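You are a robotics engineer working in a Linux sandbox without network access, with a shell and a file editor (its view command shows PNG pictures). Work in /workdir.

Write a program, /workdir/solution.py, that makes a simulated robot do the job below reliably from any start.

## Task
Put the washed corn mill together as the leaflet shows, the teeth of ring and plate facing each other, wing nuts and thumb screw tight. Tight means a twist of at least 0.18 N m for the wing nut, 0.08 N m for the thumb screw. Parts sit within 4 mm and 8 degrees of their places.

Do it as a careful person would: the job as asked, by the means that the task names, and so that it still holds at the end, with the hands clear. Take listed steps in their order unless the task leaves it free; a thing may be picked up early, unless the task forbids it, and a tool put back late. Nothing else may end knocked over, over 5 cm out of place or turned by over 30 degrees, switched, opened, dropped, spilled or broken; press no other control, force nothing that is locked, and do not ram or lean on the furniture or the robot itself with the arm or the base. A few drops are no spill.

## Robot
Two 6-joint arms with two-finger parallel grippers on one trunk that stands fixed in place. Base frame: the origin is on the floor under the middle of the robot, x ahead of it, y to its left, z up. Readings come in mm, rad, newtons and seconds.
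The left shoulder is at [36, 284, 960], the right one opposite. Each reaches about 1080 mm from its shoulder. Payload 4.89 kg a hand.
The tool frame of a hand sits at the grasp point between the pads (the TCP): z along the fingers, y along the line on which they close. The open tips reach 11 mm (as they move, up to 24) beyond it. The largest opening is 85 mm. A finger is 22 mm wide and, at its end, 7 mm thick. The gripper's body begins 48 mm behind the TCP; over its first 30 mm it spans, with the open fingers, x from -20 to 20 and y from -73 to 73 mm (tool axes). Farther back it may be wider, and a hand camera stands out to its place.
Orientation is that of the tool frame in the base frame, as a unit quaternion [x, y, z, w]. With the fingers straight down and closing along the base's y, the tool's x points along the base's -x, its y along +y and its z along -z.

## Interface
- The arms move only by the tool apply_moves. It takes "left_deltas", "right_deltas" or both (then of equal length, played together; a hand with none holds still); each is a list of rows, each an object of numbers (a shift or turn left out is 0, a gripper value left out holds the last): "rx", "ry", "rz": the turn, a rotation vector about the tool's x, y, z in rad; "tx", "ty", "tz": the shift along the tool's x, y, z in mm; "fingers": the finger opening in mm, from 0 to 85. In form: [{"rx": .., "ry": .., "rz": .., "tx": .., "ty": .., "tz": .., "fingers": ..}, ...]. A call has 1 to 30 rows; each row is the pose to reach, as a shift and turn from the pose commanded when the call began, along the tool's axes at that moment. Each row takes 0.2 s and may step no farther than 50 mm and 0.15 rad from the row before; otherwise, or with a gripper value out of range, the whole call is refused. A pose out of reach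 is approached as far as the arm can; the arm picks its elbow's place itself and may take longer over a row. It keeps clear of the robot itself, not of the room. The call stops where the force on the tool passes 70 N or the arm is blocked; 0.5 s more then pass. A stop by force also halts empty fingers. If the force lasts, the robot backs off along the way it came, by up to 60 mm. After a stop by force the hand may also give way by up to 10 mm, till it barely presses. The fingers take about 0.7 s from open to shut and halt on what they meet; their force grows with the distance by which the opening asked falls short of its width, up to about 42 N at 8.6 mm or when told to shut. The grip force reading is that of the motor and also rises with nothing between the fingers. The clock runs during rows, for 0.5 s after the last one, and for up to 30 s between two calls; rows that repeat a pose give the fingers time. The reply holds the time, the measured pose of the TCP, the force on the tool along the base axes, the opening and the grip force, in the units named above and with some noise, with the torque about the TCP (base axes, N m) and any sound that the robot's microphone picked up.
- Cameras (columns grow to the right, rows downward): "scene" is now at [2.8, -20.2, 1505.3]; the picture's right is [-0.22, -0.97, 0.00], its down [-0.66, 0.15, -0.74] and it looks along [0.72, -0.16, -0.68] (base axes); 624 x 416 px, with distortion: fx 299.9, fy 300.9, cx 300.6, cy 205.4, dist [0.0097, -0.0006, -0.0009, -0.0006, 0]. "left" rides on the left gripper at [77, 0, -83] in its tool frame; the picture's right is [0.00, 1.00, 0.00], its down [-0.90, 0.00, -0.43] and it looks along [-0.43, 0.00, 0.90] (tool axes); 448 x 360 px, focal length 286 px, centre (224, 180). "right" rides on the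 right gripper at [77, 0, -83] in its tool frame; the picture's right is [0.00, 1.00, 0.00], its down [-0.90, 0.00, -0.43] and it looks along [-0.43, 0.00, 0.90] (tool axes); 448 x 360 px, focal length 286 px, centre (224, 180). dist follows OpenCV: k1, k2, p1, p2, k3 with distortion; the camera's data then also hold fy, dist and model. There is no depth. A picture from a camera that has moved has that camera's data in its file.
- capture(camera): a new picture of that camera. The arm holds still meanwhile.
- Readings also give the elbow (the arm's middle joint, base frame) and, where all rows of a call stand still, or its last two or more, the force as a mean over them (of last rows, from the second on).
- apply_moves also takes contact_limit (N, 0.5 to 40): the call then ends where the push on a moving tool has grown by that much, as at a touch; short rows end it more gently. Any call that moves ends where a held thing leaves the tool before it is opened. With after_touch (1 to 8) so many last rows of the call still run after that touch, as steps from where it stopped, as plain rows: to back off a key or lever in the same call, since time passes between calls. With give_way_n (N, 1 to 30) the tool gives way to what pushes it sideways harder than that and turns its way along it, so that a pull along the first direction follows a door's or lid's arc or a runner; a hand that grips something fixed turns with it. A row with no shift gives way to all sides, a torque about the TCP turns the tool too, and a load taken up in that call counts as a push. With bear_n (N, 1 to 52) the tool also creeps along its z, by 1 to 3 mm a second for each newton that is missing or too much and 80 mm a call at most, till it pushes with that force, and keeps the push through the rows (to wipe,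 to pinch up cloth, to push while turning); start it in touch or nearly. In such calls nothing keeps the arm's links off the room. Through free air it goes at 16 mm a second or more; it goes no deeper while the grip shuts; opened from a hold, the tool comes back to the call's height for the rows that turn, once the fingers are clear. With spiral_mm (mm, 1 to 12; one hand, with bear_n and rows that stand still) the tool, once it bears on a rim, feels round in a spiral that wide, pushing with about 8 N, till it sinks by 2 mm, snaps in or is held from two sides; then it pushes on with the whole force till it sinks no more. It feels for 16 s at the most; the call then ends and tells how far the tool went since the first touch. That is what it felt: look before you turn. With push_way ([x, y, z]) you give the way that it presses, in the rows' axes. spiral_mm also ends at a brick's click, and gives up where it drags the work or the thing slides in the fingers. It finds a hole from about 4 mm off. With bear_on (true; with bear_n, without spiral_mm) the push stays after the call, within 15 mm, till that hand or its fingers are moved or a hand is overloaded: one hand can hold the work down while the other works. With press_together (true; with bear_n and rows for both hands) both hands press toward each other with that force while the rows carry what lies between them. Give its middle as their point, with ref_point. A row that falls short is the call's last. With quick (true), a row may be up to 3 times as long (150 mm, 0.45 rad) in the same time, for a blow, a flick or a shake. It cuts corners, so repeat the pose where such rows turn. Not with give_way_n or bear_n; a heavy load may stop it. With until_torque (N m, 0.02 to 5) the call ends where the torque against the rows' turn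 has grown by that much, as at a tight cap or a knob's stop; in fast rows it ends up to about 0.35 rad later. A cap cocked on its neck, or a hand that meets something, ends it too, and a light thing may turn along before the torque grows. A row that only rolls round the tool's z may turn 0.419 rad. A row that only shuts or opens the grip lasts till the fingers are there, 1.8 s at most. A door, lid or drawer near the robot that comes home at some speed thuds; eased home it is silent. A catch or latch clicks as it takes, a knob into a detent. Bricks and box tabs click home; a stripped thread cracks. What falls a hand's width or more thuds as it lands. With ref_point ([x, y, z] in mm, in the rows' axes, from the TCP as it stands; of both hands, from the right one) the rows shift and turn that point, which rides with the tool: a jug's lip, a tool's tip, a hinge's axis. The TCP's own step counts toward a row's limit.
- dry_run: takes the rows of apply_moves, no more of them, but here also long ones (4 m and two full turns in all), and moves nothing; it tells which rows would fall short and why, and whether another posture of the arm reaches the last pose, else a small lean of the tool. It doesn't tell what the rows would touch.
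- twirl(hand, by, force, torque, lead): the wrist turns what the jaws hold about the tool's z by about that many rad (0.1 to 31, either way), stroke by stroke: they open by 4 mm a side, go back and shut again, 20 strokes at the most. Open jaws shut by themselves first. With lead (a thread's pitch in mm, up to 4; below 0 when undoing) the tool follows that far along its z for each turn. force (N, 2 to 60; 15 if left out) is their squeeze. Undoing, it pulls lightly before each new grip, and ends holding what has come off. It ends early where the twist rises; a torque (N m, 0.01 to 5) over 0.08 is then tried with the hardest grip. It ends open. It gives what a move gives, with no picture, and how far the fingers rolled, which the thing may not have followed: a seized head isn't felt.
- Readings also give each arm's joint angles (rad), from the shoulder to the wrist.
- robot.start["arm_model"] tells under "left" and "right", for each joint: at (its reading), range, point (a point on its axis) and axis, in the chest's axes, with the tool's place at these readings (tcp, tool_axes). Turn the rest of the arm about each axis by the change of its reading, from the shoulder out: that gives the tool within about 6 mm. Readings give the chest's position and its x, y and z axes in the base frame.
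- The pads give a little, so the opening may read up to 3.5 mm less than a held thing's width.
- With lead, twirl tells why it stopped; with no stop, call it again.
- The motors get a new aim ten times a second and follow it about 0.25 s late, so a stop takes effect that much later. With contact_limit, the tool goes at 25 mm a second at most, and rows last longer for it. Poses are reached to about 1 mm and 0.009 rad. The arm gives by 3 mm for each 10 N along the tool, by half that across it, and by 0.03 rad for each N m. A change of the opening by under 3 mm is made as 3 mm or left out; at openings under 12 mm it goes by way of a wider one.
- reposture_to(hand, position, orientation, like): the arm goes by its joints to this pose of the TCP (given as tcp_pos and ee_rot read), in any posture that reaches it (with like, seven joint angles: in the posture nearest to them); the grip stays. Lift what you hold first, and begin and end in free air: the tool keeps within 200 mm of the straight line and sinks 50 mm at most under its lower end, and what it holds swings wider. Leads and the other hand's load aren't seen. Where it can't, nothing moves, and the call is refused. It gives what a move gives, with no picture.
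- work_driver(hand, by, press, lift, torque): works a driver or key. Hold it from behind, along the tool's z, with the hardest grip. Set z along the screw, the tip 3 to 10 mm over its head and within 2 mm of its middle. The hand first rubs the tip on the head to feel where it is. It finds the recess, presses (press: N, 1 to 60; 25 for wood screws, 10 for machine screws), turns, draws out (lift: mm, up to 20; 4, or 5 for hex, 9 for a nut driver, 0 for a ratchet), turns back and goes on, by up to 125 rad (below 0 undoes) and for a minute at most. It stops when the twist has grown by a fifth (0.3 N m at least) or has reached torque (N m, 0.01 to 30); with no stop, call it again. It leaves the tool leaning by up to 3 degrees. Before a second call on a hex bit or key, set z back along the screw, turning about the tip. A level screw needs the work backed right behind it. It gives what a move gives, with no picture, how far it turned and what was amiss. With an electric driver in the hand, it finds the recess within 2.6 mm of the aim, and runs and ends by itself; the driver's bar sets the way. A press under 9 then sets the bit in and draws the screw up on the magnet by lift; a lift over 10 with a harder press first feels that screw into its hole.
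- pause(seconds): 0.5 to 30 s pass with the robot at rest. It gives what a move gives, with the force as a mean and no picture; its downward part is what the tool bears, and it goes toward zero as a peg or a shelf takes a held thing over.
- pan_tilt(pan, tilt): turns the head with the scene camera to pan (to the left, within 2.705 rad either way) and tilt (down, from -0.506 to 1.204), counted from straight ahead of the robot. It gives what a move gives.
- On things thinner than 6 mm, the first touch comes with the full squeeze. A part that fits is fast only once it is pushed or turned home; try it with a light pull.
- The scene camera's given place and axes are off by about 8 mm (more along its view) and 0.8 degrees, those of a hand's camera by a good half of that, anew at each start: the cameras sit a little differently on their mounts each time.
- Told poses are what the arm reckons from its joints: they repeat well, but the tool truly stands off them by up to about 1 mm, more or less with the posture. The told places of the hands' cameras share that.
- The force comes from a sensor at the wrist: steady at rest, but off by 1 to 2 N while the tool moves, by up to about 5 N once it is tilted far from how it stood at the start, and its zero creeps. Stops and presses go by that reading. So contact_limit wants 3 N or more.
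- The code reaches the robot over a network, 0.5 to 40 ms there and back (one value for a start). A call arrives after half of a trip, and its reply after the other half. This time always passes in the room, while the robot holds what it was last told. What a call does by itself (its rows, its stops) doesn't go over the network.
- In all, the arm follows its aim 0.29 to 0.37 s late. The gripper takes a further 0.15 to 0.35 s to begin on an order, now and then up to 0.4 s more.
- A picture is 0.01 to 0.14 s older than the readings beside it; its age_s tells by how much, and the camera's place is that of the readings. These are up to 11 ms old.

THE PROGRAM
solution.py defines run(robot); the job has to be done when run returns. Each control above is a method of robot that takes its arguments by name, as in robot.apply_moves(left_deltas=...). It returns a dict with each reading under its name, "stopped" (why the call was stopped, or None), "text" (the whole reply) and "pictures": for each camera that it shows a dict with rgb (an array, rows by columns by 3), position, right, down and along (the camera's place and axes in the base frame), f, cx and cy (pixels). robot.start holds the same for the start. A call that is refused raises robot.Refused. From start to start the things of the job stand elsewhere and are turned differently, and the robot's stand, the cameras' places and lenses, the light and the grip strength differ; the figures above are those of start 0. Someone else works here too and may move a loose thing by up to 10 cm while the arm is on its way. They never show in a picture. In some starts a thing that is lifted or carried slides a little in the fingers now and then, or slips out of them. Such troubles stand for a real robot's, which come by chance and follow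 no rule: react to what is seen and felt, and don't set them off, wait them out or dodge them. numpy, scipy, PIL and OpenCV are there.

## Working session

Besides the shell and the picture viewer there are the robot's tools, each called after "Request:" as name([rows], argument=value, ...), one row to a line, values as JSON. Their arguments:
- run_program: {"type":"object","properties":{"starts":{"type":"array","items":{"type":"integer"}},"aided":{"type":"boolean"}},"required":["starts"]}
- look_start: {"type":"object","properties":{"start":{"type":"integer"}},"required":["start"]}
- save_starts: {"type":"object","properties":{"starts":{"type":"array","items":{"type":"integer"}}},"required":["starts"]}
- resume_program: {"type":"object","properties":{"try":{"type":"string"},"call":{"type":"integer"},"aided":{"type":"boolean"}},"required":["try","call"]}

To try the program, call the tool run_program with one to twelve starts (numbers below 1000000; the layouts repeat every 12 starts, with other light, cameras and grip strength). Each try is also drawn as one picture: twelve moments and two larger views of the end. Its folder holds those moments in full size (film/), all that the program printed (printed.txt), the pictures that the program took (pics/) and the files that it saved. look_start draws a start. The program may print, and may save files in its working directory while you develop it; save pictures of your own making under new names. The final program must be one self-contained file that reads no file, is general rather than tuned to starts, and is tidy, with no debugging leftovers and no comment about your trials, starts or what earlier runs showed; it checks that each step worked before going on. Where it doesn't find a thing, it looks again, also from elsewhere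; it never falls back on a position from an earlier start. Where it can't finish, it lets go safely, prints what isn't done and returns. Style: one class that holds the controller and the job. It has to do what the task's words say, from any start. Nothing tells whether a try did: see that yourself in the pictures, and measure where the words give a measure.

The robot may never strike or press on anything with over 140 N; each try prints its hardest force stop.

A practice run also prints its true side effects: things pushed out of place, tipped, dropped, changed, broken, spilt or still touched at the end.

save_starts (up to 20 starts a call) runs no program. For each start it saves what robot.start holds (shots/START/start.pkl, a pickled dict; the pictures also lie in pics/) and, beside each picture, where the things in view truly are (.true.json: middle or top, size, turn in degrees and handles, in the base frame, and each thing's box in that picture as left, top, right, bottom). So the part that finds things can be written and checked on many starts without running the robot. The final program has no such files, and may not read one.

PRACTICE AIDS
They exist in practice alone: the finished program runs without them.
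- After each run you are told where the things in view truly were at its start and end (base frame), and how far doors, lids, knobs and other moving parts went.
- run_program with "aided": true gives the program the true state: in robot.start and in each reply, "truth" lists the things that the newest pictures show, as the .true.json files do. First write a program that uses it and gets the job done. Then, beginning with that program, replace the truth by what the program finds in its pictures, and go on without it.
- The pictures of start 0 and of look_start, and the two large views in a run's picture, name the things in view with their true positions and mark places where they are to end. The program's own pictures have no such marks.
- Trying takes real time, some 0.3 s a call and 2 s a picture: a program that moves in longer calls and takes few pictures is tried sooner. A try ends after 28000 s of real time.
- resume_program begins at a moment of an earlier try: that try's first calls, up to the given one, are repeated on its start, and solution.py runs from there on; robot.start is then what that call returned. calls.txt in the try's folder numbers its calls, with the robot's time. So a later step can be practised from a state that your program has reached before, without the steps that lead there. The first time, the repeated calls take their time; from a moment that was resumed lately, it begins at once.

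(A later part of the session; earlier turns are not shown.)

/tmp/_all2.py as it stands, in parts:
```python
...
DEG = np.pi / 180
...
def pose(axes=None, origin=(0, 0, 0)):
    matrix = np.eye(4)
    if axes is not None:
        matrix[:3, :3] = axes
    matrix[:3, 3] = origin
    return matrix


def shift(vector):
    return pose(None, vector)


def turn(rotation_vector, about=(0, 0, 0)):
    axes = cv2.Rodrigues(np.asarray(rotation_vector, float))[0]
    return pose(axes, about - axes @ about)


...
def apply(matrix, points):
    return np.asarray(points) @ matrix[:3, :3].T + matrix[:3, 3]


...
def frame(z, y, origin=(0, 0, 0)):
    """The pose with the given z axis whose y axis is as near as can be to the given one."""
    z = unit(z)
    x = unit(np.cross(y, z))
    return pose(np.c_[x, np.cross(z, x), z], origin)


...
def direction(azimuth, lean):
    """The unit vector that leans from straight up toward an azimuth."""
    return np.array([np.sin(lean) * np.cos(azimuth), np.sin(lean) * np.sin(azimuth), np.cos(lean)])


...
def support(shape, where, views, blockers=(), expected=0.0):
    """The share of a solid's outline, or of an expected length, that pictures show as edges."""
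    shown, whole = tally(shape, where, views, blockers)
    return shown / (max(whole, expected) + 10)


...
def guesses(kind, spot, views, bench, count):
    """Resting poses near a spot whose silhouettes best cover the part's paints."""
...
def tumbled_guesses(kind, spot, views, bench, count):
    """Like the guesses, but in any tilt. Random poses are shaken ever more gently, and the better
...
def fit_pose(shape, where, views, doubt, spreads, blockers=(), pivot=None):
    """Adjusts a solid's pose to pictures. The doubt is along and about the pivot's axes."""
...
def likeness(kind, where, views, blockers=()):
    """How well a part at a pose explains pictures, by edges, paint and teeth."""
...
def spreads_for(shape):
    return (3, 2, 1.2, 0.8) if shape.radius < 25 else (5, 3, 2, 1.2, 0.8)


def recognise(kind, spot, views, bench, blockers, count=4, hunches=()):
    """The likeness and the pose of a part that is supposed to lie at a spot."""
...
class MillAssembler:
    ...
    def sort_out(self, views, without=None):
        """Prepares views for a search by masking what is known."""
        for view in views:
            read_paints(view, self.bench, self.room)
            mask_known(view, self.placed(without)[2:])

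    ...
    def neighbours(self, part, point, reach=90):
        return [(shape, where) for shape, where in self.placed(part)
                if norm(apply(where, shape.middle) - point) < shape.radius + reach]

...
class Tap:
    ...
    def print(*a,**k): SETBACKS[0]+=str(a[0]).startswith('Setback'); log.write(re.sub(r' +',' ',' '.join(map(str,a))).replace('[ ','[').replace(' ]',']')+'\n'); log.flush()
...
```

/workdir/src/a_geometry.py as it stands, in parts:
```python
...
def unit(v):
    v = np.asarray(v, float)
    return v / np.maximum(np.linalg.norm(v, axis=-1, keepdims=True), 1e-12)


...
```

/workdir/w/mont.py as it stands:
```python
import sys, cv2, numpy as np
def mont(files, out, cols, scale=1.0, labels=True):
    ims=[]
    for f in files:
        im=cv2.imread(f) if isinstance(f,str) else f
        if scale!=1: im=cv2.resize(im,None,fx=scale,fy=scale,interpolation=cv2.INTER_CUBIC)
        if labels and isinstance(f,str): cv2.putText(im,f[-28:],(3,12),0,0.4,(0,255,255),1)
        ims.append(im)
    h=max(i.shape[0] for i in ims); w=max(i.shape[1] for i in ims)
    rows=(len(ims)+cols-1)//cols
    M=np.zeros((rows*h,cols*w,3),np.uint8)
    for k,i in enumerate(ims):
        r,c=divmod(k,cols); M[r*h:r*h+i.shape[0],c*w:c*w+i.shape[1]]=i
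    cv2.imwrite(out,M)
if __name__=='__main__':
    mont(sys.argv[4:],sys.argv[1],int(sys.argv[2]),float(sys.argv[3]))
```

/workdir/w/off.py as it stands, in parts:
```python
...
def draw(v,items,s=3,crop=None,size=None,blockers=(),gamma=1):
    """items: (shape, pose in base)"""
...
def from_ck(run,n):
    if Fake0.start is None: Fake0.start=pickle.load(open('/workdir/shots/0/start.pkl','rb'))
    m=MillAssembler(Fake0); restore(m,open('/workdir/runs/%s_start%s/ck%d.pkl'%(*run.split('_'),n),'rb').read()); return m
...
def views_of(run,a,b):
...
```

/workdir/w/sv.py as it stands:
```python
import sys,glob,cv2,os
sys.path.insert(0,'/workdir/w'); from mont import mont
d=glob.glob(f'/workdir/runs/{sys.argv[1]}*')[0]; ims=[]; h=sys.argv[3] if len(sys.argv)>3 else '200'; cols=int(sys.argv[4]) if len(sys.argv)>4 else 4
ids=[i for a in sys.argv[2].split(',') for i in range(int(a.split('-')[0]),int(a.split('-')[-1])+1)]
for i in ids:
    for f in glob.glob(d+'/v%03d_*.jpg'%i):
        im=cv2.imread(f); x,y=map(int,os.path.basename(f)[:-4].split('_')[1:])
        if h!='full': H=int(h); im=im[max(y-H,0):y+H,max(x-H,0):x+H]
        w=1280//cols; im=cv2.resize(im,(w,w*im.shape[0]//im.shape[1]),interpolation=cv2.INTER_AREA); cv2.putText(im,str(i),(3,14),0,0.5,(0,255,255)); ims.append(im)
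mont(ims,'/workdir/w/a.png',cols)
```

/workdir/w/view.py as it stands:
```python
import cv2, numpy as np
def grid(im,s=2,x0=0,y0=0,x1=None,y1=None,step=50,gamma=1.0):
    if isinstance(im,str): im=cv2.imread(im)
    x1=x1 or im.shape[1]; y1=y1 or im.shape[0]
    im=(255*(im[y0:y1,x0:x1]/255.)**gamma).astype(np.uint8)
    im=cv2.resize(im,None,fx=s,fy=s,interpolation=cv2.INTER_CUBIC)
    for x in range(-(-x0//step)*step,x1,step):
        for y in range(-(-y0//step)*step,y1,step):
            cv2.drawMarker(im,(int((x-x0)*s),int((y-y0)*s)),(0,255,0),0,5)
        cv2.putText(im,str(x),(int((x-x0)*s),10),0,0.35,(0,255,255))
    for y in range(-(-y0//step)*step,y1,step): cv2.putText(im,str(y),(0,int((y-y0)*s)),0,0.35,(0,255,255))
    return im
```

```bash
cd /workdir && cat w/off.py | head -70; python w/sv.py 031_start87 1-4 full 2
```

```text
import sys, glob, json, pickle, os, time
sys.path.insert(0,'/workdir/w')
src=''.join(open(f).read() for f in sorted(glob.glob('/workdir/src/*.py')))+open('/workdir/w/dev.py').read()
open(f'/tmp/_all{os.getpid()%4}.py','w').write(src)
exec(compile(src,f'/tmp/_all{os.getpid()%4}.py','exec'))
from mont import mont
from view import grid
def load_run(d):
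    d=glob.glob(f'/workdir/runs/{d}*')[0]
    log=pickle.load(open(d+'/log.pkl','rb'))
    F=[f for f in sorted(glob.glob(d+'/pics/*.png'),key=lambda f:int(os.path.basename(f).split('_')[0])) if '/000_' not in f]
    F=F[len(F)-len(log):]
    V=[]; cal=pickle.load(open(d+'/cal.pkl','rb')) if os.path.exists(d+'/cal.pkl') else {}
    TM=cal.get('told',{h:CAMERA_MOUNT for h in HANDS}); MM=cal.get('mount',TM)
    for e,f in zip(log,F):
        bgr=cv2.imread(f); v=make_view(dict(e['data'],rgb=bgr[...,::-1])); v.bgr=bgr; v.tag=e['tag']; v.e=e; v.file=f; v.n=e['n']
        if e['cam']!='scene':
            v.hand=e['cam']; v.opening=e['state'][v.hand+'_gripper_width']; v.tool=v.pose@inverse(TM[v.hand])
            v.mount=MM[v.hand]; v.bench=cal.get('bench'); v.pose=v.tool@v.mount
        V.append(v)
    return V

def draw(v,items,s=3,crop=None,size=None,blockers=(),gamma=1):
    """items: (shape, pose in base)"""
    ms=[outline(v,sh,inverse(v.pose)@T,blockers,most=900) for sh,T in items]
    px=np.vstack([m.pixels for m in ms])
    H,W=v.bgr.shape[:2]
    if crop is None:
        if len(ms[0].pixels)==0: return np.zeros((10,10,3),np.uint8)
        lo=np.maximum(ms[0].pixels.min(0)-12,0).astype(int); hi=np.minimum(ms[0].pixels.max(0)+12,(W,H)).astype(int)
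    else: lo=np.array(crop[:2]);hi=np.array(crop[2:])
    if size: s=min(size[0]/(hi[0]-lo[0]),size[1]/(hi[1]-lo[1]))
    im=cv2.resize((255*(v.bgr[lo[1]:hi[1],lo[0]:hi[0]]/255.)**gamma).astype(np.uint8),None,fx=s,fy=s,interpolation=cv2.INTER_CUBIC)
    for p in (px-lo+0.5)*s-0.5: cv2.circle(im,tuple((p*16).astype(int)),12,(0,255,0),-1,cv2.LINE_AA,4)
    return im
def set_mount(V,M):
    for v in V:
        if v.hand in M: v.mount=M[v.hand]; v.pose=v.tool@v.mount
def tune(build,P,pairs,steps=(1,0.5,0.25),keys=None,spread=0.8):
    """pairs: list of (view, pose in camera, blockers)"""
    def sc(P):
        sh=build(P); a=b=0
        for v,T,bl in pairs:
            m=outline(v,sh,T,bl,most=5000); a+=edge_support(v,m,spread)@m.lengths; b+=m.lengths.sum()
        return a/b
    best=sc(P)
    for st in steps:
        for k in keys or P:
            for sg in(1,-1):
                ok=False
                for _ in range(4):
                    Q=dict(P); Q[k]+=sg*st; s=sc(Q)
                    if s>best: best=s; P=Q; ok=True
                    else: break
                if ok: break
    return P,best
def ortho(v,T,plane_axis,val,ur,vr,s=4):
    # resample picture on a plane of frame T
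    u=np.arange(ur[0],ur[1],1/s); w=np.arange(vr[1],vr[0],-1/s)
    U,Wv=np.meshgrid(u,w); pts=np.insert(np.stack([U,Wv],-1),plane_axis,val,axis=-1)
    px=project(v,apply(T,pts)); im=cv2.remap(v.bgr,px.astype(np.float32),None,cv2.INTER_CUBIC)
    st=10 if s>=4 else 20
    for a in range(int(np.ceil(ur[0]/st))*st,int(ur[1]),st):
        cv2.putText(im,str(a),(int((a-ur[0])*s)-8,10),0,0.35,(0,255,255))
        for b in range(int(np.ceil(vr[0]/st))*st,int(vr[1]),st):
            cv2.drawMarker(im,(int((a-ur[0])*s),int((vr[1]-b)*s)),(0,255,0),0,3)
    for b in range(int(np.ceil(vr[0]/st))*st,int(vr[1]),st): cv2.putText(im,str(b),(0,int((vr[1]-b)*s)+3),0,0.35,(0,255,255))
    return im
def bundle(build,P,groups,spreads=(2,1.5,1,0.7,0.7),keys=None,pd=2.0,mounts=False,verbose=True):
    """groups: list of dict(views,T,doubt(6),blockers). Fits dims P, poses and optionally mounts."""
```

View /workdir/w/a.png

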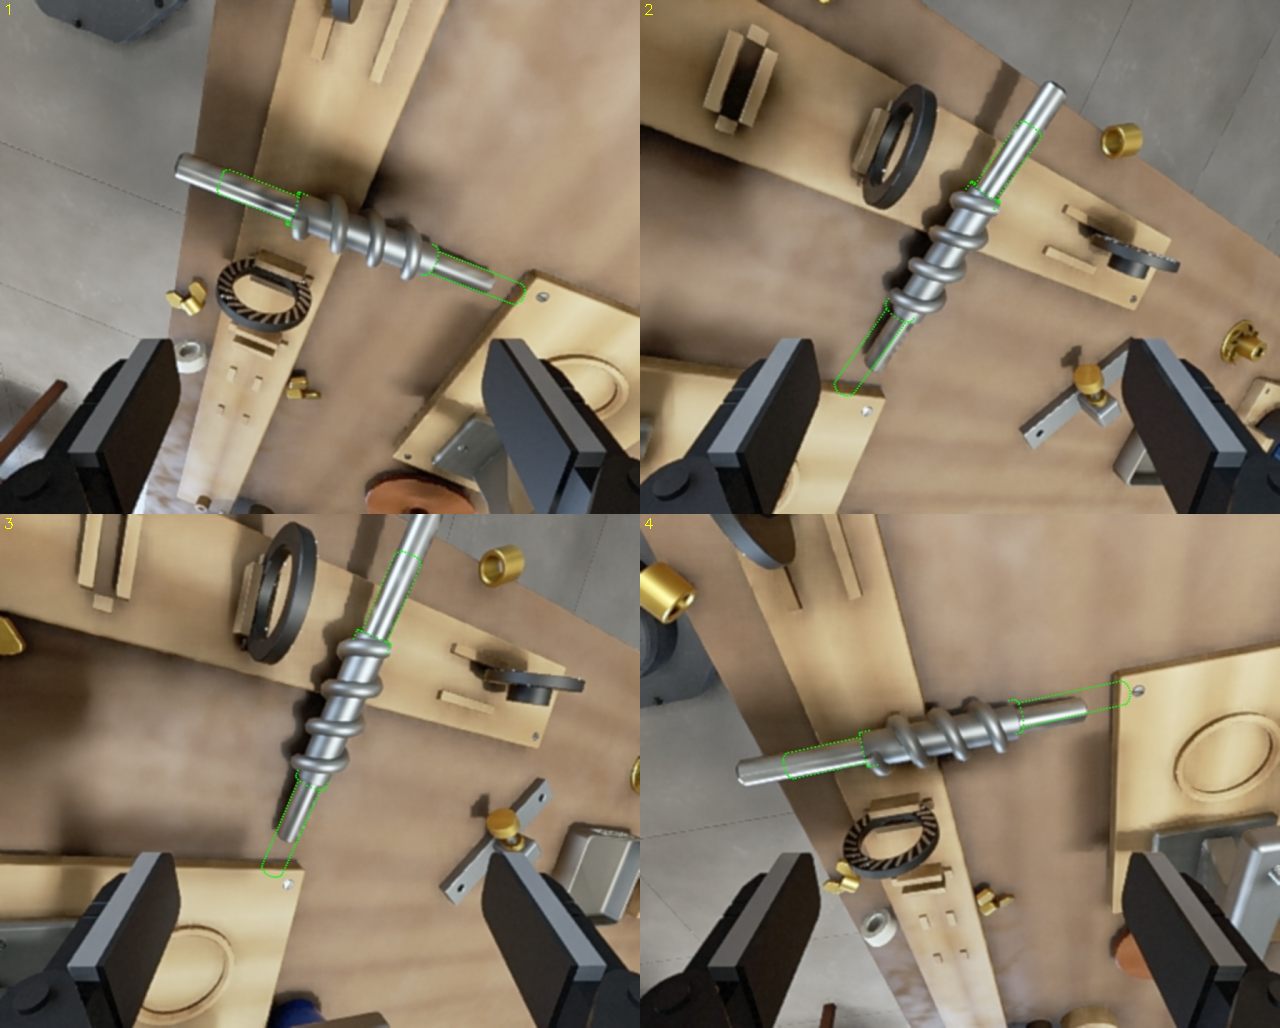

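```bash
cd /workdir && sed -n 18,160p src/d_vision.py
```

```text
                           pose=pose(axes, data["position"]), hand=None, known=None)


def pixels_of(view, seen):
    """The pixels of points that are given in the camera's frame."""
    seen = seen @ view.matrix.T
    return seen[..., :2] / np.maximum(seen[..., 2:], 1.0)


def project(view, points):
    return pixels_of(view, (points - view.pose[:3, 3]) @ view.pose[:3, :3])


def in_picture(view, pixels, border=3):
    size = np.array(view.image.shape[1::-1])
    return np.all((pixels > border) & (pixels < size - 1 - border), axis=-1)


def sample(image, pixels):
    """An image's values at an array (rows by columns by 2) of pixels."""
    return cv2.remap(image, pixels.astype(np.float32), None, cv2.INTER_LINEAR,
                     borderMode=cv2.BORDER_REPLICATE)


def behind_fingers(view, seen):
    """Which points, given in a hand camera's frame, its own fingers hide."""
    points, eye = apply(view.mount, seen), view.mount[:3, 3]
    hidden = np.zeros(len(seen), bool)
    for finger in finger_poses(view.opening):
        local = inverse(finger)
        hidden |= hidden_by(FINGER, apply(local, eye), apply(local, points))
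    return hidden


def outline(view, shape, seen_at, blockers=(), most=400):
    """The visible edges of a solid at a pose in the camera's frame: points, tangents, lengths."""
    eye = inverse(seen_at)[:3, 3]
    facing = np.einsum("ijk,ik->ij", shape.normals, eye - shape.points) > 0
    index = np.nonzero((facing[:, 0] != facing[:, 1]) | (shape.sharp & facing[:, 0]) | shape.rim)[0]
    index = index[in_picture(view, pixels_of(view, apply(seen_at, shape.points[index])))]
    stride = len(index) // (2 * most) + 1
    index = index[::stride]
    index = index[~hidden_by(shape, eye, shape.points[index])]
    seen = apply(seen_at, shape.points[index])
    hidden = behind_fingers(view, seen) if view.hand else seen[:, 2] < 0
    for blocker, where in blockers:
        local = inverse(where) @ view.pose
        hidden |= hidden_by(blocker, local[:3, 3], apply(local, seen))
    index, seen = index[~hidden], seen[~hidden]
    pixels = pixels_of(view, seen)
    along = pixels_of(view, seen + shape.tangents[index] @ seen_at[:3, :3].T) - pixels
    return SimpleNamespace(points=shape.points[index], pixels=pixels,
                           normals=unit(along)[:, ::-1] * (1, -1),
                           lengths=norm(along) * shape.lengths[index] * stride)


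def edges_across(view, marks, reach):
    """For each outline point: the offsets of the picture's edges across it, and their strengths."""
    offsets = np.arange(-np.ceil(reach) - 2, np.ceil(reach) + 3)
    profile = sample(view.image, marks.pixels[:, None] + offsets[:, None] * marks.normals[:, None])
    change, colour = profile[:, 2:] - profile[:, :-2], profile[:, 2:] + profile[:, :-2] + 40
    brighter = np.einsum("ijk,ijk->ij", change, unit(colour))
    slope = np.sqrt(np.maximum(9 * norm(change) ** 2 - 8 * brighter ** 2, 1e-6))
    before, peak, after = slope[:, :-2], slope[:, 1:-1], slope[:, 2:]
    is_peak = (peak >= before) & (peak > after)
    between = 0.5 * (before - after) / np.where(is_peak, before - 2 * peak + after, -np.inf)
    contrast = (2 * peak / norm(colour[:, 1:-1])) ** 2
    return offsets[2:-2] + between, is_peak * contrast / (contrast + 0.16 ** 2)


def edge_support(view, marks, spread=0.8):
    """For each outline point: how well the picture shows an edge there, from 0 to 1."""
    if not len(marks.points):
        return np.zeros(0)
    offsets, strengths = edges_across(view, marks, 2.5 * spread)
    return (strengths * np.exp(-0.5 * (offsets / spread) ** 2)).max(axis=1)


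def note_known(view, items):
    """Notes in a view the outlines of solids that are known to be there."""
    marks = [outline(view, shape, inverse(view.pose) @ where, items[:n] + items[n + 1:], most=2000)
             for n, (shape, where) in enumerate(items)]
    pixels = np.vstack([m.pixels for m in marks])
    if len(pixels) >= 6:
        view.known = cKDTree(pixels), np.vstack([m.normals for m in marks])


def telling_lengths(view, marks):
    """The lengths of outline points; zero where a known solid has an edge there anyway."""
    if view.known is None or not len(marks.points):
        return marks.lengths
    tree, normals = view.known
    distance, index = tree.query(marks.pixels, k=6)
    across = np.einsum("ijk,ik->ij", tree.data[index] - marks.pixels[:, None], marks.normals)
    parallel = np.abs(np.einsum("ijk,ik->ij", normals[index], marks.normals)) > 0.9
    return marks.lengths * ~np.any((distance < 4) & (np.abs(across) < 1.3) & parallel, axis=1)


def tally(shape, where, views, blockers=()):
    """The length of a solid's outline that pictures show as edges, and its whole length."""
    shown = whole = 0.0
    for view in views:
        marks = outline(view, shape, inverse(view.pose) @ where, blockers)
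        lengths = telling_lengths(view, marks)
        shown, whole = shown + edge_support(view, marks) @ lengths, whole + lengths.sum()
    return shown, whole


def support(shape, where, views, blockers=(), expected=0.0):
    """The share of a solid's outline, or of an expected length, that pictures show as edges."""
    shown, whole = tally(shape, where, views, blockers)
    return shown / (max(whole, expected) + 10)


def fit_edges(sightings, doubt, spreads, start=0.0):
    """Adjusts parameters until outlines lie on the pictures' edges.

    A sighting is a view, a solid, a function from the parameters to the solid's pose in the
    camera's frame, and the things that may hide it. The parameters are zero, give or take
    their doubt. The search narrows through the spreads (pixels).
    """
    doubt = np.asarray(doubt, float)
    scaled = start / doubt
    for spread in spreads:
        rows = []
        for view, shape, place, blockers in sightings:
            marks = outline(view, shape, place(scaled * doubt), blockers)
            if len(marks.points) < 5:
                continue
            nudged = [pixels_of(view, apply(place((scaled + nudge) * doubt), marks.points))
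                      for nudge in 1e-3 * np.eye(len(doubt))]
            slopes = np.einsum("pij,ij->ip", nudged - marks.pixels, marks.normals) / 1e-3
            rows.append((slopes, marks.lengths, *edges_across(view, marks, 2.5 * spread + 1)))
        if not rows:
            break
        slopes, lengths, offsets, strengths = map(np.concatenate, zip(*rows))
        step = np.zeros(len(doubt))
        for _ in range(8):
            misses = offsets - (slopes @ step)[:, None]
            odds = strengths ** 2 * np.exp(-0.5 * (misses / spread) ** 2)
            odds *= (lengths / (odds.sum(axis=1) + 0.1) / (8 * spread ** 2))[:, None]
            step = np.linalg.solve(slopes.T * odds.sum(axis=1) @ slopes + np.eye(len(doubt)),
                                   slopes.T @ (odds * offsets).sum(axis=1) - scaled)
```

```bash
cd /workdir && sed -n '/^def from_ck/,$p' w/off.py && cat w/d1.py | head -30 && cat > w/e1.py <<'E'
exec(open('/workdir/w/off.py').read())
m=from_ck('031_87',44); V=views_of('031_87',44,73)[:2]; p=m.parts[0]; k=p.kind
m.sort_out(V,p); spot=apply(p.pose,k.shape.middle); bl=m.neighbours(p,spot)
s,w=recognise(k,spot,V,m.bench,bl,3,[p.pose]); print(s,w[:3,3],w[:3,2])
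for flip in (pose(),turn(np.pi*X)):
  for d in range(-30,31,4):
    q=fit_pose(k.shape,w@shift(d*Z)@flip,V,(2,2,2,.03,.03,.03),(3,2,1.2,.8),bl)
    print(d,q[:3,3].round(),q[:3,2].round(2),round(likeness(k,q,V,bl),2),round(support(k.shape,q,V,bl),2))
E
OMP_NUM_THREADS=1 python w/e1.py
```

```text
def from_ck(run,n):
    if Fake0.start is None: Fake0.start=pickle.load(open('/workdir/shots/0/start.pkl','rb'))
    m=MillAssembler(Fake0); restore(m,open('/workdir/runs/%s_start%s/ck%d.pkl'%(*run.split('_'),n),'rb').read()); return m
_RUNS={}
def views_of(run,a,b):
    d='/workdir/runs/%s_start%s'%tuple(run.split('_'))
    if d not in _RUNS:
        log=pickle.load(open(d+'/log.pkl','rb')); F=[f for f in sorted(glob.glob(d+'/pics/*.png'),key=lambda f:int(os.path.basename(f).split('_')[0])) if '/000_' not in f]
        _RUNS[d]=log,F[len(F)-len(log):],pickle.load(open(d+'/cal.pkl','rb'))
    log,F,cal=_RUNS[d]; V=[]
    for e,f in zip(log,F):
        if a<e['n']<=b and e['cam']!='scene':
            bgr=cv2.imread(f); v=make_view(dict(e['data'],rgb=bgr[...,::-1])); v.bgr=bgr; v.tag=e['tag']; v.e=e; v.n=e['n']
            v.hand=e['cam']; v.opening=e['state'][v.hand+'_gripper_width']; v.tool=v.pose@inverse(cal['told'][v.hand]); v.mount=cal['mount'][v.hand]; v.pose=v.tool@v.mount; V.append(v)
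    return V
def drops_of(pat):
    import re; out=[]
    for d in sorted(glob.glob(f'/workdir/runs/{pat}*')):
        for n,name,at,ck in re.findall(r'LANDED drop(\d+) ([a-z ]+) \(array\(\[([^]]*)\].*\n== checkpoint (\d+)',open(d+'/log.txt').read()):
            out.append(SimpleNamespace(run=os.path.basename(d).replace('start',''),n=int(n),name=name,at=np.array(eval('['+at+']')),ck=int(ck)))
    return out
def crop_at(v,p,r,size=210):
    s=v.matrix[0,0]/norm(v.pose[:3,3]-p); c=project(v,p); h=max(r*s*1.5,30); k=size/(2*h)
    M=np.array([[k,0,size/2-k*c[0]],[0,k,size/2-k*c[1]]]); return cv2.warpAffine((255*(v.bgr/255.)**0.8).astype(np.uint8),M,(size,size),flags=cv2.INTER_CUBIC),M
# recognition of dropped parts in the LOOK views of a t10 run: d1.py RUN i,j|all nviews
exec(open('/workdir/w/off.py').read())
D=drops_of(sys.argv[1]); idx=range(len(D)) if sys.argv[2]=='all' else eval('['+sys.argv[2]+']'); nv=eval(sys.argv[3]); ims=[]
for i in idx:
    d=D[i]
    if d.at[2]>100 or d.at[2]<0: continue
    m=from_ck(d.run,d.ck); V=views_of(d.run,d.n,d.ck)[nv]; k=KINDS[d.name]; at=apply(m.bench,d.at)
    p=[p for p in m.parts if p.kind is k and not p.fitted][0]; p.pose=None
    m.sort_out(V); spot=np.r_[at[:2]+np.array([.15,-.1])*k.shape.radius,740+min(k.shape.radius,50)*.4]; bl=m.neighbours(p,spot)
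    t=time.time(); a=recognise(k,spot,V,m.bench,bl); t1=time.time(); b=recognise_tumbled(k,spot,V,m.bench,bl); t2=time.time()
    f=lambda r:'none' if r[1] is None else '%.2f e%.0f g%.0f'%(r[0],norm(apply(r[1],k.shape.middle)-at),(r[1]-set_on_floor(k,r[1],m.bench))[2,3])
    print(i,d.name[:5],len(best_views(V,spot,k.shape.radius)),f(a),'|',f(b),'' if a[1] is None or b[1] is None else 'd%.0f'%difference(k,a[1],b[1]),'%.0f/%.0fs'%(t1-t,t2-t1),flush=True)
0.2814026292239366 [692.77 -56.75 760.82] [ 0.99 -0.05 -0.11]
-30 [663. -55. 763.] [ 0.99 -0.03 -0.12] 0.15 0.25
-26 [667. -55. 763.] [ 0.99 -0.03 -0.12] 0.17 0.27
-22 [671. -55. 762.] [ 0.99 -0.03 -0.12] 0.18 0.29
-18 [675. -55. 762.] [ 0.99 -0.03 -0.13] 0.19 0.3
-14 [676. -55. 762.] [ 0.99 -0.03 -0.13] 0.19 0.29
-10 [685. -56. 762.] [ 0.99 -0.05 -0.11] 0.24 0.35
-6 [687. -56. 760.] [ 0.99 -0.04 -0.13] 0.23 0.35
-2 [690. -56. 760.] [ 0.99 -0.03 -0.13] 0.24 0.36
2 [694. -56. 759.] [ 0.99 -0.03 -0.13] 0.25 0.37
6 [703. -58. 758.] [ 0.99 -0.06 -0.13] 0.34 0.49
10 [703. -58. 758.] [ 0.99 -0.06 -0.13] 0.33 0.48
14 [703. -59. 757.] [ 0.99 -0.07 -0.15] 0.34 0.51
18 [710. -58. 759.] [ 0.99 -0.05 -0.11] 0.3 0.42
22 [712. -58. 758.] [ 0.99 -0.05 -0.12] 0.29 0.41
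26 [715. -59. 757.] [ 0.99 -0.07 -0.14] 0.28 0.41
30 [723. -59. 756.] [ 0.99 -0.07 -0.14] 0.26 0.39
-30 [664. -53. 763.] [-0.99  0.04  0.1 ] 0.14 0.23
-26 [670. -53. 763.] [-0.99  0.05  0.12] 0.16 0.26
-22 [671. -53. 763.] [-0.99  0.05  0.13] 0.17 0.28
-18 [671. -53. 763.] [-0.99  0.05  0.12] 0.17 0.28
-14 [675. -54. 760.] [-0.99  0.04  0.1 ] 0.17 0.29
-10 [688. -56. 760.] [-0.99  0.03  0.12] 0.2 0.32
-6 [690. -56. 759.] [-0.99  0.03  0.12] 0.21 0.33
-2 [693. -56. 759.] [-0.99  0.04  0.13] 0.22 0.35
2 [696. -56. 759.] [-0.99  0.04  0.13] 0.24 0.37
6 [702. -56. 758.] [-0.99  0.04  0.13] 0.27 0.4
10 [702. -56. 758.] [-0.99  0.04  0.13] 0.27 0.4
14 [710. -58. 759.] [-0.99  0.05  0.11] 0.28 0.39
18 [710. -58. 759.] [-0.99  0.05  0.11] 0.28 0.4
22 [712. -58. 759.] [-0.99  0.05  0.12] 0.28 0.4
26 [719. -58. 758.] [-0.99  0.05  0.11] 0.28 0.41
30 [719. -58. 758.] [-0.99  0.05  0.11] 0.28 0.41
```

```bash
cd /workdir && cat > w/e1.py <<'E'
exec(open('/workdir/w/off.py').read())
m=from_ck('031_87',44); p=m.parts[0]; k=p.kind
for V in (views_of('031_87',44,73)[:2],views_of('031_87',44,73)[2:4]):
  m.sort_out(V,p); spot=apply(p.pose,k.shape.middle); bl=m.neighbours(p,spot)
  w=frame(direction(-5*DEG,np.pi/2),Z,(704,-54,764))
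  for T in (w,w@shift(26*Z)@turn(np.pi*X)):
    q=fit_pose(k.shape,T,V,(2,2,2,.03,.03,.03),(2,1.2,.8),bl)
    print(q[:3,3].round(),q[:3,2].round(2),round(likeness(k,q,V,bl),2),round(support(k.shape,q,V,bl),2))
  for g in guesses(k,spot,V,m.bench,4)+tumbled_guesses(k,spot,V,m.bench,6):
    q=fit_pose(k.shape,g,V,(4,4,2,.04,.04,.2),spreads_for(k.shape),bl)
    print('  ',g[:3,3].round(),g[:3,2].round(2),q[:3,3].round(),q[:3,2].round(2),round(likeness(k,q,V,bl),2))
E
OMP_NUM_THREADS=1 python w/e1.py; grep -h "examined auger\|found auger" runs/02[6-9]*/log.txt runs/03*/log.txt | cut -c1-110 | head -70
```

```text
[705. -55. 765.] [ 1.   -0.03 -0.02] 0.26 0.38
[731. -55. 767.] [-1.    0.06  0.06] 0.23 0.33
   [695. -53. 764.] [ 0.99 -0.1   0.  ] [693. -57. 761.] [ 0.99 -0.05 -0.11] 0.28
   [679. -53. 764.] [-0.99  0.1   0.  ] [671. -53. 763.] [-0.99  0.05  0.12] 0.18
   [695. -59. 764.] [-0.99 -0.1   0.  ] [696. -59. 757.] [-1.   -0.03 -0.02] 0.2
   [728. -62. 764.] [-0.95  0.31  0.  ] [730. -63. 764.] [-0.98  0.19  0.1 ] 0.19
   [702. -54. 768.] [ 0.98 -0.05 -0.21] [704. -55. 763.] [ 0.97 -0.12 -0.22] 0.37
   [695. -54. 766.] [-0.99  0.05  0.16] [693. -52. 766.] [-0.97  0.09  0.21] 0.25
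   [671. -52. 771.] [ 0.98 -0.12 -0.16] [667. -49. 772.] [ 0.97 -0.09 -0.22] 0.18
   [676. -54. 779.] [-0.96  0.12  0.24] [672. -56. 781.] [-0.96  0.06  0.26] 0.13
   [659. -52. 765.] [-0.99  0.09  0.06] [661. -49. 762.] [-0.99  0.14  0.03] 0.11
[705. -56. 767.] [ 1.   -0.05  0.02] 0.23 0.34
[732. -57. 769.] [-1.    0.07  0.03] 0.2 0.29
   [698. -56. 764.] [ 0.99 -0.1   0.  ] [700. -57. 760.] [ 0.99 -0.05 -0.1 ] 0.36
   [685. -53. 764.] [-0.99  0.1   0.  ] [692. -56. 759.] [-0.99  0.03  0.12] 0.25
   [670. -44. 764.] [-0.95  0.31  0.  ] [670. -40. 761.] [-0.96  0.27 -0.02] 0.13
   [673. -65. 764.] [0.98 0.21 0.  ] [670. -63. 764.] [ 0.99  0.09 -0.08] 0.13
   [702. -57. 766.] [ 0.98 -0.08 -0.2 ] [704. -54. 765.] [ 0.98 -0.09 -0.17] 0.39
   [695. -54. 768.] [-0.98  0.07  0.17] [692. -53. 764.] [-0.98  0.06  0.18] 0.27
   [672. -52. 773.] [ 0.96 -0.1  -0.26] [666. -49. 772.] [ 0.97 -0.09 -0.22] 0.21
   [663. -56. 776.] [-0.98  0.04  0.21] [666. -58. 775.] [-0.97 -0.01  0.24] 0.17
   [679. -57. 760.] [ 1.   -0.05 -0.04] [685. -55. 760.] [ 0.99 -0.04 -0.13] 0.25
   [652. -55. 789.] [ 0.94 -0.02 -0.34] [647. -55. 790.] [ 0.96 -0.08 -0.29] 0.16
found auger [0. 0.09 0.3 0.34 0.29] at [-110.7 199.2 10.1] up [1. -0. 0.02] err [-4.4 0. -5.]
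examined auger 2 0.38 at [-106.3 201.8 15.6] up [1. -0.02 -0.01] err [-0. 2.6 0.5]
found auger [0. 0.09 0.4 0.38 0.04] at [-204.2 162. 23.1] up [1. 0.02 0.] err [-0.4 -3.8 -0.6]
examined auger 2 0.34 at [-204.7 164.4 21.6] up [1. 0.02 -0.02] err [-0.8 -1.4 -2.2]
found auger [0. 0.08 0.26 0.25 0.23] at [-206.7 162. 23.6] up [1. 0.01 0.] err [-2.1 -3.2 -0.3]
examined auger 2 0.33 at [-204.7 163.7 19.2] up [1. 0.02 -0.01] err [-0.2 -1.5 -4.7]
found auger [0. 0.35 0.3 0.29 0.31] at [-180.8 74.4 23.] up [0.99 -0. -0.12] err [-5.2 -1.7 -0.5]
examined auger 2 0.31 at [-177.4 73.5 17.9] up [0.99 -0. -0.14] err [-1.7 -2.6 -5.6]
examined auger 2 0.32 at [-109.8 135.8 10.6] up [1. -0.01 0.02] err [1.8 0.7 -4.9]
found auger [0. 0.08 0.37 0.39 0.36] at [-234. 233.6 17.9] up [1. -0.03 -0.07] err [-2.8 1.1 -5.1]
examined auger 2 0.41 at [-233.7 227.5 21.] up [1. -0. 0.02] err [1.7 -3. -2.]
found auger [0. 0.43 0.43 0.43 0.31] at [-22. 221.9 11.9] up [1. -0. 0.04] err [-1.8 0.8 -3.1]
examined auger 2 0.41 at [-22.6 222.4 13.4] up [1. -0. 0.02] err [-2.5 0.7 -1.5]
found auger [0. 0.06 0.27 0. 0.27] at [-206.3 164.2 22.9] up [1. 0.02 0.01] err [-1.8 -1. -0.9]
examined auger 2 0.33 at [-204.9 162. 22.7] up [1. 0. -0.01] err [-0.4 -3.2 -1.1]
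found auger [0. 0.08 0.07 0.29 0.08] at [-56.3 320.2 9.] up [0.99 0.02 0.1] err [-3.7 2. -7.1]
examined auger 2 0.37 at [-55.4 319.2 16.] up [1. -0.03 -0.02] err [-2.8 1. -0.1]
found auger [0. 0.1 0.36 0.37 0.36] at [-205.7 161.8 26.3] up [1. 0.01 -0.04] err [-2.2 -3. 2.6]
examined auger 2 0.37 at [-203.2 164.1 20.4] up [1. 0. 0.] err [0.2 -0.7 -3.3]
found auger [0. 0.12 0.36 0.34 0.35] at [-204.6 163.8 20.] up [1. -0.01 0.03] err [0.2 -1.1 -3.6]
examined auger 2 0.4 at [-204.3 163.3 22.1] up [1. -0.01 -0.01] err [0.5 -1.5 -1.6]
found auger [0. 0.3 0.31 0.32 0.07] at [-204.4 167.7 21.8] up [1. 0.03 -0.] err [-0.6 2.6 -1.5]
examined auger 2 0.32 at [-204.8 162.3 22.1] up [1. 0.04 -0.01] err [-1.1 -2.7 -1.2]
found auger [0. 0.11 0.35 0.43 0.44] at [-233.8 232.9 19.] up [1. 0. -0.07] err [-4.4 -1.4 -4.8]
examined auger 2 0.41 at [-231.7 235.9 20.5] up [1. -0. -0.01] err [-2.3 1.5 -3.3]
found auger [0. 0.09 0.44 0.44 0.44] at [-142.9 76.5 14.5] up [0.99 -0.01 0.11] err [-2. 1.6 -1.5]
examined auger 2 0.45 at [-142.4 75.9 12.] up [1. -0.02 0.08] err [-1.5 1. -4.]
examined auger 2 0.51 at [-142.6 75.5 14.1] up [1. -0.01 0.05] err [-1.6 0.6 -1.9]
examined auger 2 0.44 at [-141.2 74.8 12.3] up [1. -0.01 0.02] err [-1.3 0.8 -3.7]
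examined auger 2 0.35 at [11.7 306.1 12.9] up [1. -0. -0.01] err [-0.9 2. -2.1]
found auger [0. 0.09 0.36 0. 0.35] at [-204.4 164.9 21.8] up [1. 0.01 -0.05]
examined auger 2 0.39 at [-205.3 162.5 21.8] up [1. -0. -0.]
found auger [0. 0.37 0.41 0.34 0.37] at [-179.2 76.6 24.8] up [0.98 -0. -0.18]
examined auger 2 0.36 at [-177.3 76.3 20.7] up [0.97 -0.01 -0.22]
found auger [0. 0.43 0.43 0.43 0.23] at [-161.5 73.2 18.9] up [1. -0. -0.07]
examined auger 2 0.45 at [-162.4 73.8 19.8] up [0.99 -0. -0.16]
found auger [0. 0.07 0.27 0.27 0.27] at [-235.1 234.7 22.] up [1. 0.01 0.03]
examined auger 2 0.33 at [-234.4 228.7 20.3] up [1. -0.03 -0.01]
found auger [0. 0.05 0.03 0.29 0.09] at [-206.6 172.8 19.4] up [1. 0.01 -0.01]
examined auger 2 0.32 at [-204.1 162.5 21.3] up [1. 0.01 0.01]
found auger [0. 0.14 0.34 0.29 0.33] at [-204.5 166.7 23.1] up [1. 0.02 -0.01]
examined auger 2 0.33 at [-203. 163.2 20.6] up [1. -0.01 0.02]
found auger [0. 0.11 0.29 0.25 0.29] at [-106.5 201.4 10.2] up [1. 0.01 -0.04] err [-0.4 1.6 -5.7]
examined auger 2 0.34 at [-105.7 200.9 14.4] up [1. 0. -0.02] err [0.4 1.1 -1.6]
found auger [0. 0.07 0.34 0.38 0.34] at [-208.6 164.9 22.9] up [1. 0.01 -0.02] err [-4.4 0.2 0.1]
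examined auger 2 0.37 at [-204.7 162.8 22.3] up [1. 0. -0.01] err [-0.4 -1.9 -0.6]
found auger [0. 0.09 0.37 0.03 0.37] at [-204.7 162.1 23.9] up [1. 0.02 -0.] err [-0.2 -3.1 0.2]
examined auger 2 0.4 at [-204.4 162.2 23.1] up [1. 0.03 -0.] err [0.1 -3. -0.6]
found auger [0. 0.28 0.39 0.28 0.01] at [-114.5 280.2 11.3] up [1. -0.01 0.07] err [0.1 -2.2 -4.4]
examined auger 2 0.33 at [-115.1 307.9 13.7] up [1. 0.01 -0.03] err [-0.4 25.6 -2.]
examined auger 2 0.3 at [-113.2 305.4 16.6] up [1. 0.01 -0.06] err [1.5 23.1 0.9]
found auger [0. 0.] 
found auger [0. 0.41 0.34 0.41 0.07] at [2.5 132.7 18.3] up [1. 0. 0.] err [-0. 0.2 -1.4]
examined auger 2 0.44 at [3. 135.3 18.5] up [0.99 0.02 0.15] err [0.4 2.8 -1.2]
found auger [0. 0.29 0.34 0.29 0.] at [1.5 134.5 23.1] up [1. -0. 0.1] err [-0. 3. 2.4]
examined auger 2 0.43 at [2.5 133.3 18.4] up [0.99 -0.01 0.15] err [0.9 1.8 -2.3]
found auger [0. 0.37 0.38 0.38 0.05] at [-15. 138.9 16.2] up [1. -0. -0.01] err [-0.6 -1.6 -0.5]
examined auger 2 0.35 at [-15.8 139.7 13.2] up [1. 0.03 0.03] err [-1.4 -0.7 -3.5]
found auger [0. 0.39 0.37 0.39 0.06] at [-205. 166.5 22.3] up [1. 0.02 0.01] err [-0.4 1.8 -1.4]
examined auger 2 0.44 at [-204.9 161.9 23.5] up [1. 0.03 0.] err [-0.3 -2.7 -0.1]
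found auger [0. 0.13 0.34 0.34 0.33] at [-234.9 233.8 20.7] up [1. -0.01 -0.] err [-6.9 -0.3 -3.4]
examined auger 2 0.31 at [-229.7 235.9 19.5] up [1. 0.01 -0.01] err [-1.6 1.8 -4.6]
found auger [0. 0.33 0.19 0.26 0.31] at [-3. 120.9 18.2] up [1. 0.01 -0.03] err [0. -2.3 -0.9]
examined auger 2 0.42 at [-1.2 122.6 15.1] up [1. 0.01 -0.05] err [1.7 -0.6 -4.1]
examined auger 2 0.41 at [-2.4 121.8 17.9] up [1. 0.01 -0.06] err [0.5 -1.4 -1.2]
found auger [0.26] at [239.5 187.4 18.9] up [0.53 -0.72 0.44] err [345.9 -12.9 4.]
examined auger 2 0.0 
found auger [] 
found auger [0.35] at [-106. 202.4 15.] up [0.91 -0.39 0.13] err [0.5 3.5 0.1]
examined auger 2 0.3 at [-106.2 200.8 14.3] up [1. 0.02 -0.02] err [0.3 1.9 -0.6]
```

```bash
cd /workdir && sed -n '/^def bundle/,/^def /p' w/off.py; sed -n '/^def rod/,/^def hidden_by/p' src/a_geometry.py; cat > w/e1.py <<'E'
exec(open('/workdir/w/off.py').read())
m=from_ck('031_87',44); p=m.parts[0]; k=p.kind
V=views_of('031_87',44,73)[:4]
m.sort_out(V,p); spot=apply(p.pose,k.shape.middle); bl=m.neighbours(p,spot)
w=frame(unit([.98,-.09,-.19]),Z,(704,-54,764))
q=fit_pose(k.shape,w,V,(2,2,2,.03,.03,.03),(3,2,1.2,.8),bl); print(q[:3,3],q[:3,2],support(k.shape,q,V,bl),likeness(k,q,V,bl))
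ims=[draw(v,[(k.shape,q)],size=(640,420)) for v in V]
H=np.zeros((840,1280,3),np.uint8)
for i,im in enumerate(ims): H[i//2*420:i//2*420+im.shape[0],i%2*640:i%2*640+im.shape[1]]=im[:420,:640]
cv2.imwrite('w/a.png',H)
E
OMP_NUM_THREADS=1 python w/e1.py
```

```text
def bundle(build,P,groups,spreads=(2,1.5,1,0.7,0.7),keys=None,pd=2.0,mounts=False,verbose=True):
    """groups: list of dict(views,T,doubt(6),blockers). Fits dims P, poses and optionally mounts."""
    keys=list(P) if keys is None else keys; P=dict(P); P0=dict(P); nk=len(keys); n=nk+18*len(groups)
    for sp in spreads:
        sh=build(P); D=[]
        for k in keys:
            s2=build({**P,k:P[k]+0.002}); d,i=cKDTree(s2.points).query(sh.points); D.append(np.where((d<0.02)[:,None],s2.points[i]-sh.points,0)/0.002)
        D=np.array(D); tree=cKDTree(sh.points); rows=[]
        for gi,g in enumerate(groups):
            for v in g['views']:
                C=inverse(v.pose)@g['T']; m=outline(v,sh,C,g.get('blockers',()),most=3000)
                if len(m.points)<5: continue
                idx=tree.query(m.points)[1]; J=np.zeros((len(idx),n))
                f=lambda pts:np.einsum('ij,ij->i',pixels_of(v,pts)-m.pixels,m.normals)/1e-4
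                for k in range(nk): J[:,k]=f(apply(C,m.points+1e-4*D[k][idx]))
                for k in range(6):
                    e=small_move(1e-4*np.eye(6)[k]); J[:,nk+18*gi+k]=f(apply(C@e,m.points))
                    if mounts: J[:,nk+18*gi+6+6*HANDS.index(v.hand)+k]=f(apply(inverse(e)@C,m.points))
                rows.append((J,m.lengths,*edges_across(v,m,2.5*sp+1)))
        J,L,O,S=map(np.concatenate,zip(*rows))
        prior=np.r_[np.full(nk,pd),np.concatenate([list(g.get('doubt',[5,5,5,.05,.05,.05]))+[3,3,3,.01,.01,.01]*2 for g in groups])]
        x=np.zeros(n)
        for _ in range(10):
            miss=O-(J@x)[:,None]; od=S**2*np.exp(-.5*(miss/sp)**2); od*=(L/(od.sum(1)+.1)/(8*sp**2))[:,None]
            H=J.T*od.sum(1)@J+np.diag(1/prior**2); x=np.linalg.solve(H,J.T@(od*O).sum(1))
        sc=((S*np.exp(-.5*(miss/.8)**2)).max(1)@L)/L.sum()
        for k,dx in zip(keys,x): P[k]+=dx
        for gi,g in enumerate(groups):
            y=x[nk+18*gi:]; g['T']=g['T']@small_move(y[:6])
            if mounts:
                M={v.hand:v.mount@small_move(y[6+6*HANDS.index(v.hand):][:6]) for v in g['views']}; set_mount(g['views'],M); g['M']=M
    sd=np.sqrt(np.diag(np.linalg.inv(H)))
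    if verbose: print('score %.3f'%sc,', '.join(f'{k}={P[k]:.1f}'+('' if s<0.15 else f'(±{s:.1f})') for k,s in zip(keys,sd)))
    return P
def cal_run(r):
def rod(axis, stations, widths, paint, at=(0, 0), bore=None, floor=0.0):
    """A round piece along axis 0, 1 or 2, with a diameter (and bore) at each of its stations."""
    def circles(places, diameters):
        count = 4 * int(np.ceil(np.sqrt(np.max(diameters)) * 1.3))
        angles = np.arange(count) * 2 * np.pi / count
        circle = np.c_[np.cos(angles), np.sin(angles)] / 2
        return np.vstack([np.insert(circle * width + at, axis, place, axis=1)
                          for place, width in zip(places, np.broadcast_to(diameters, len(places)))])

    piece = hull(circles(stations, widths), paint)
    if bore is not None:
        piece.bore = hull(circles((stations[0] + floor, *stations[1:]), bore), paint)
    return piece


def depth_in(piece, points):
    """How deep points lie in a piece's material; below zero outside of it."""
    depth = -(points @ piece.planes[:, :3].T + piece.planes[:, 3]).max(axis=1)
    return np.minimum(depth, -depth_in(piece.bore, points)) if piece.bore else depth


def thin_out(points, spacing):
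    return points[np.unique(np.floor(points / spacing), axis=0, return_index=True)[1]]


def skin_of(piece, spacing):
    """Points spread over a piece's surface."""
    points = []
    for a, b, c in np.vstack([piece.triangles] + ([piece.bore.triangles] if piece.bore else [])):
        a, b, c = min(((a, b, c), (b, c, a), (c, a, b)), key=lambda t: norm(t[1] - t[2]))
        along = np.linspace(0, 1, int(max(norm(b - a), norm(c - a)) / spacing) + 2)[:, None, None]
        across = np.linspace(b, c, int(norm(c - b) / spacing) + 2)
        points.append((a + along * (across - a)).reshape(-1, 3))
    points = np.vstack(points)
    if piece.bore:
        probes = 0.3 * np.array(list(itertools.product((-1, 1), repeat=3)))
        points = points[np.any([depth_in(piece, points + p) > 0 for p in probes], axis=0)]
    return points


def solid(pieces, spacing=1.5):
    """A thing made of convex pieces, with points along its edges. A piece without paint only
    takes up room."""
    edges = np.vstack([p.edges for p in pieces if p.paint]
                      + [p.bore.edges[p.bore.sharp] for p in pieces if p.bore])
    sharp = np.concatenate([p.sharp for p in pieces if p.paint])
    rim = np.arange(len(edges)) >= len(sharp)
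    sharp = np.r_[sharp, np.ones(rim.sum(), bool)]
    lengths = norm(edges[:, 1] - edges[:, 0])
    counts = np.maximum(1, np.round(lengths / spacing)).astype(int)
    index = np.repeat(np.arange(len(edges)), counts)
    share = np.concatenate([(np.arange(n) + 0.5) / n for n in counts])[:, None]
    points = edges[index, 0] * (1 - share) + edges[index, 1] * share
    outside = np.all([depth_in(p, points) < 0.05 for p in pieces], axis=0)
    index, points = index[outside], points[outside]
    corners = np.vstack([p.corners for p in pieces])
    middle = (corners.min(axis=0) + corners.max(axis=0)) / 2
    for piece in pieces:
        piece.middle = (piece.corners.min(axis=0) + piece.corners.max(axis=0)) / 2
        piece.radius = norm(piece.corners - piece.middle).max()
    return SimpleNamespace(
        pieces=pieces, points=points, tangents=unit(edges[index, 1] - edges[index, 0]),
        normals=edges[index, 2:], sharp=sharp[index], rim=rim[index],
        lengths=(lengths / counts)[index], corners=corners[ConvexHull(corners).vertices],
        middle=middle, radius=norm(corners - middle).max(), spacing=spacing, skin=None)


def skin(shape):
    if shape.skin is None:
        shape.skin = thin_out(np.vstack([skin_of(p, shape.spacing) for p in shape.pieces]),
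                              shape.spacing)
    return shape.skin


def crossing(piece, eye, rays):
    """Where rays from an eye enter and leave a convex piece, in multiples of their lengths."""
    height = (piece.planes[:, :3] @ eye + piece.planes[:, 3])[:, None]
    slope = piece.planes[:, :3] @ rays.T
    slope[np.abs(slope) < 1e-9] = 1e-9
    where = -height / slope
    return np.where(slope < 0, where, 0).max(axis=0), np.where(slope > 0, where, 1e9).min(axis=0)


def first_hit(shape, eye, rays, graze=0.0):
    """For unit rays: the distance to the solid (inf for a miss) and the piece that is met."""
    nearest, met = np.full(len(rays), np.inf), np.full(len(rays), -1)
    for number, piece in enumerate(shape.pieces):
        toward = piece.middle - eye
        near = np.nonzero(toward @ toward - (rays @ toward) ** 2 < piece.radius ** 2)[0]
        if not len(near):
            continue
        enter, leave = crossing(piece, eye, rays[near])
        if piece.bore:
            first, last = crossing(piece.bore, eye, rays[near])
            enter = np.where((first < enter + 0.01) & (last > enter), last, enter)
        hit = (leave > enter + graze + 0.02) & (enter < nearest[near])
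        nearest[near[hit]], met[near[hit]] = enter[hit], number
    return nearest, met


def hidden_by(shape, eye, points):
[702.93 -54.26 761.82] [ 0.96 -0.1  -0.24] 0.38557839383655984 0.29831895816188525
```

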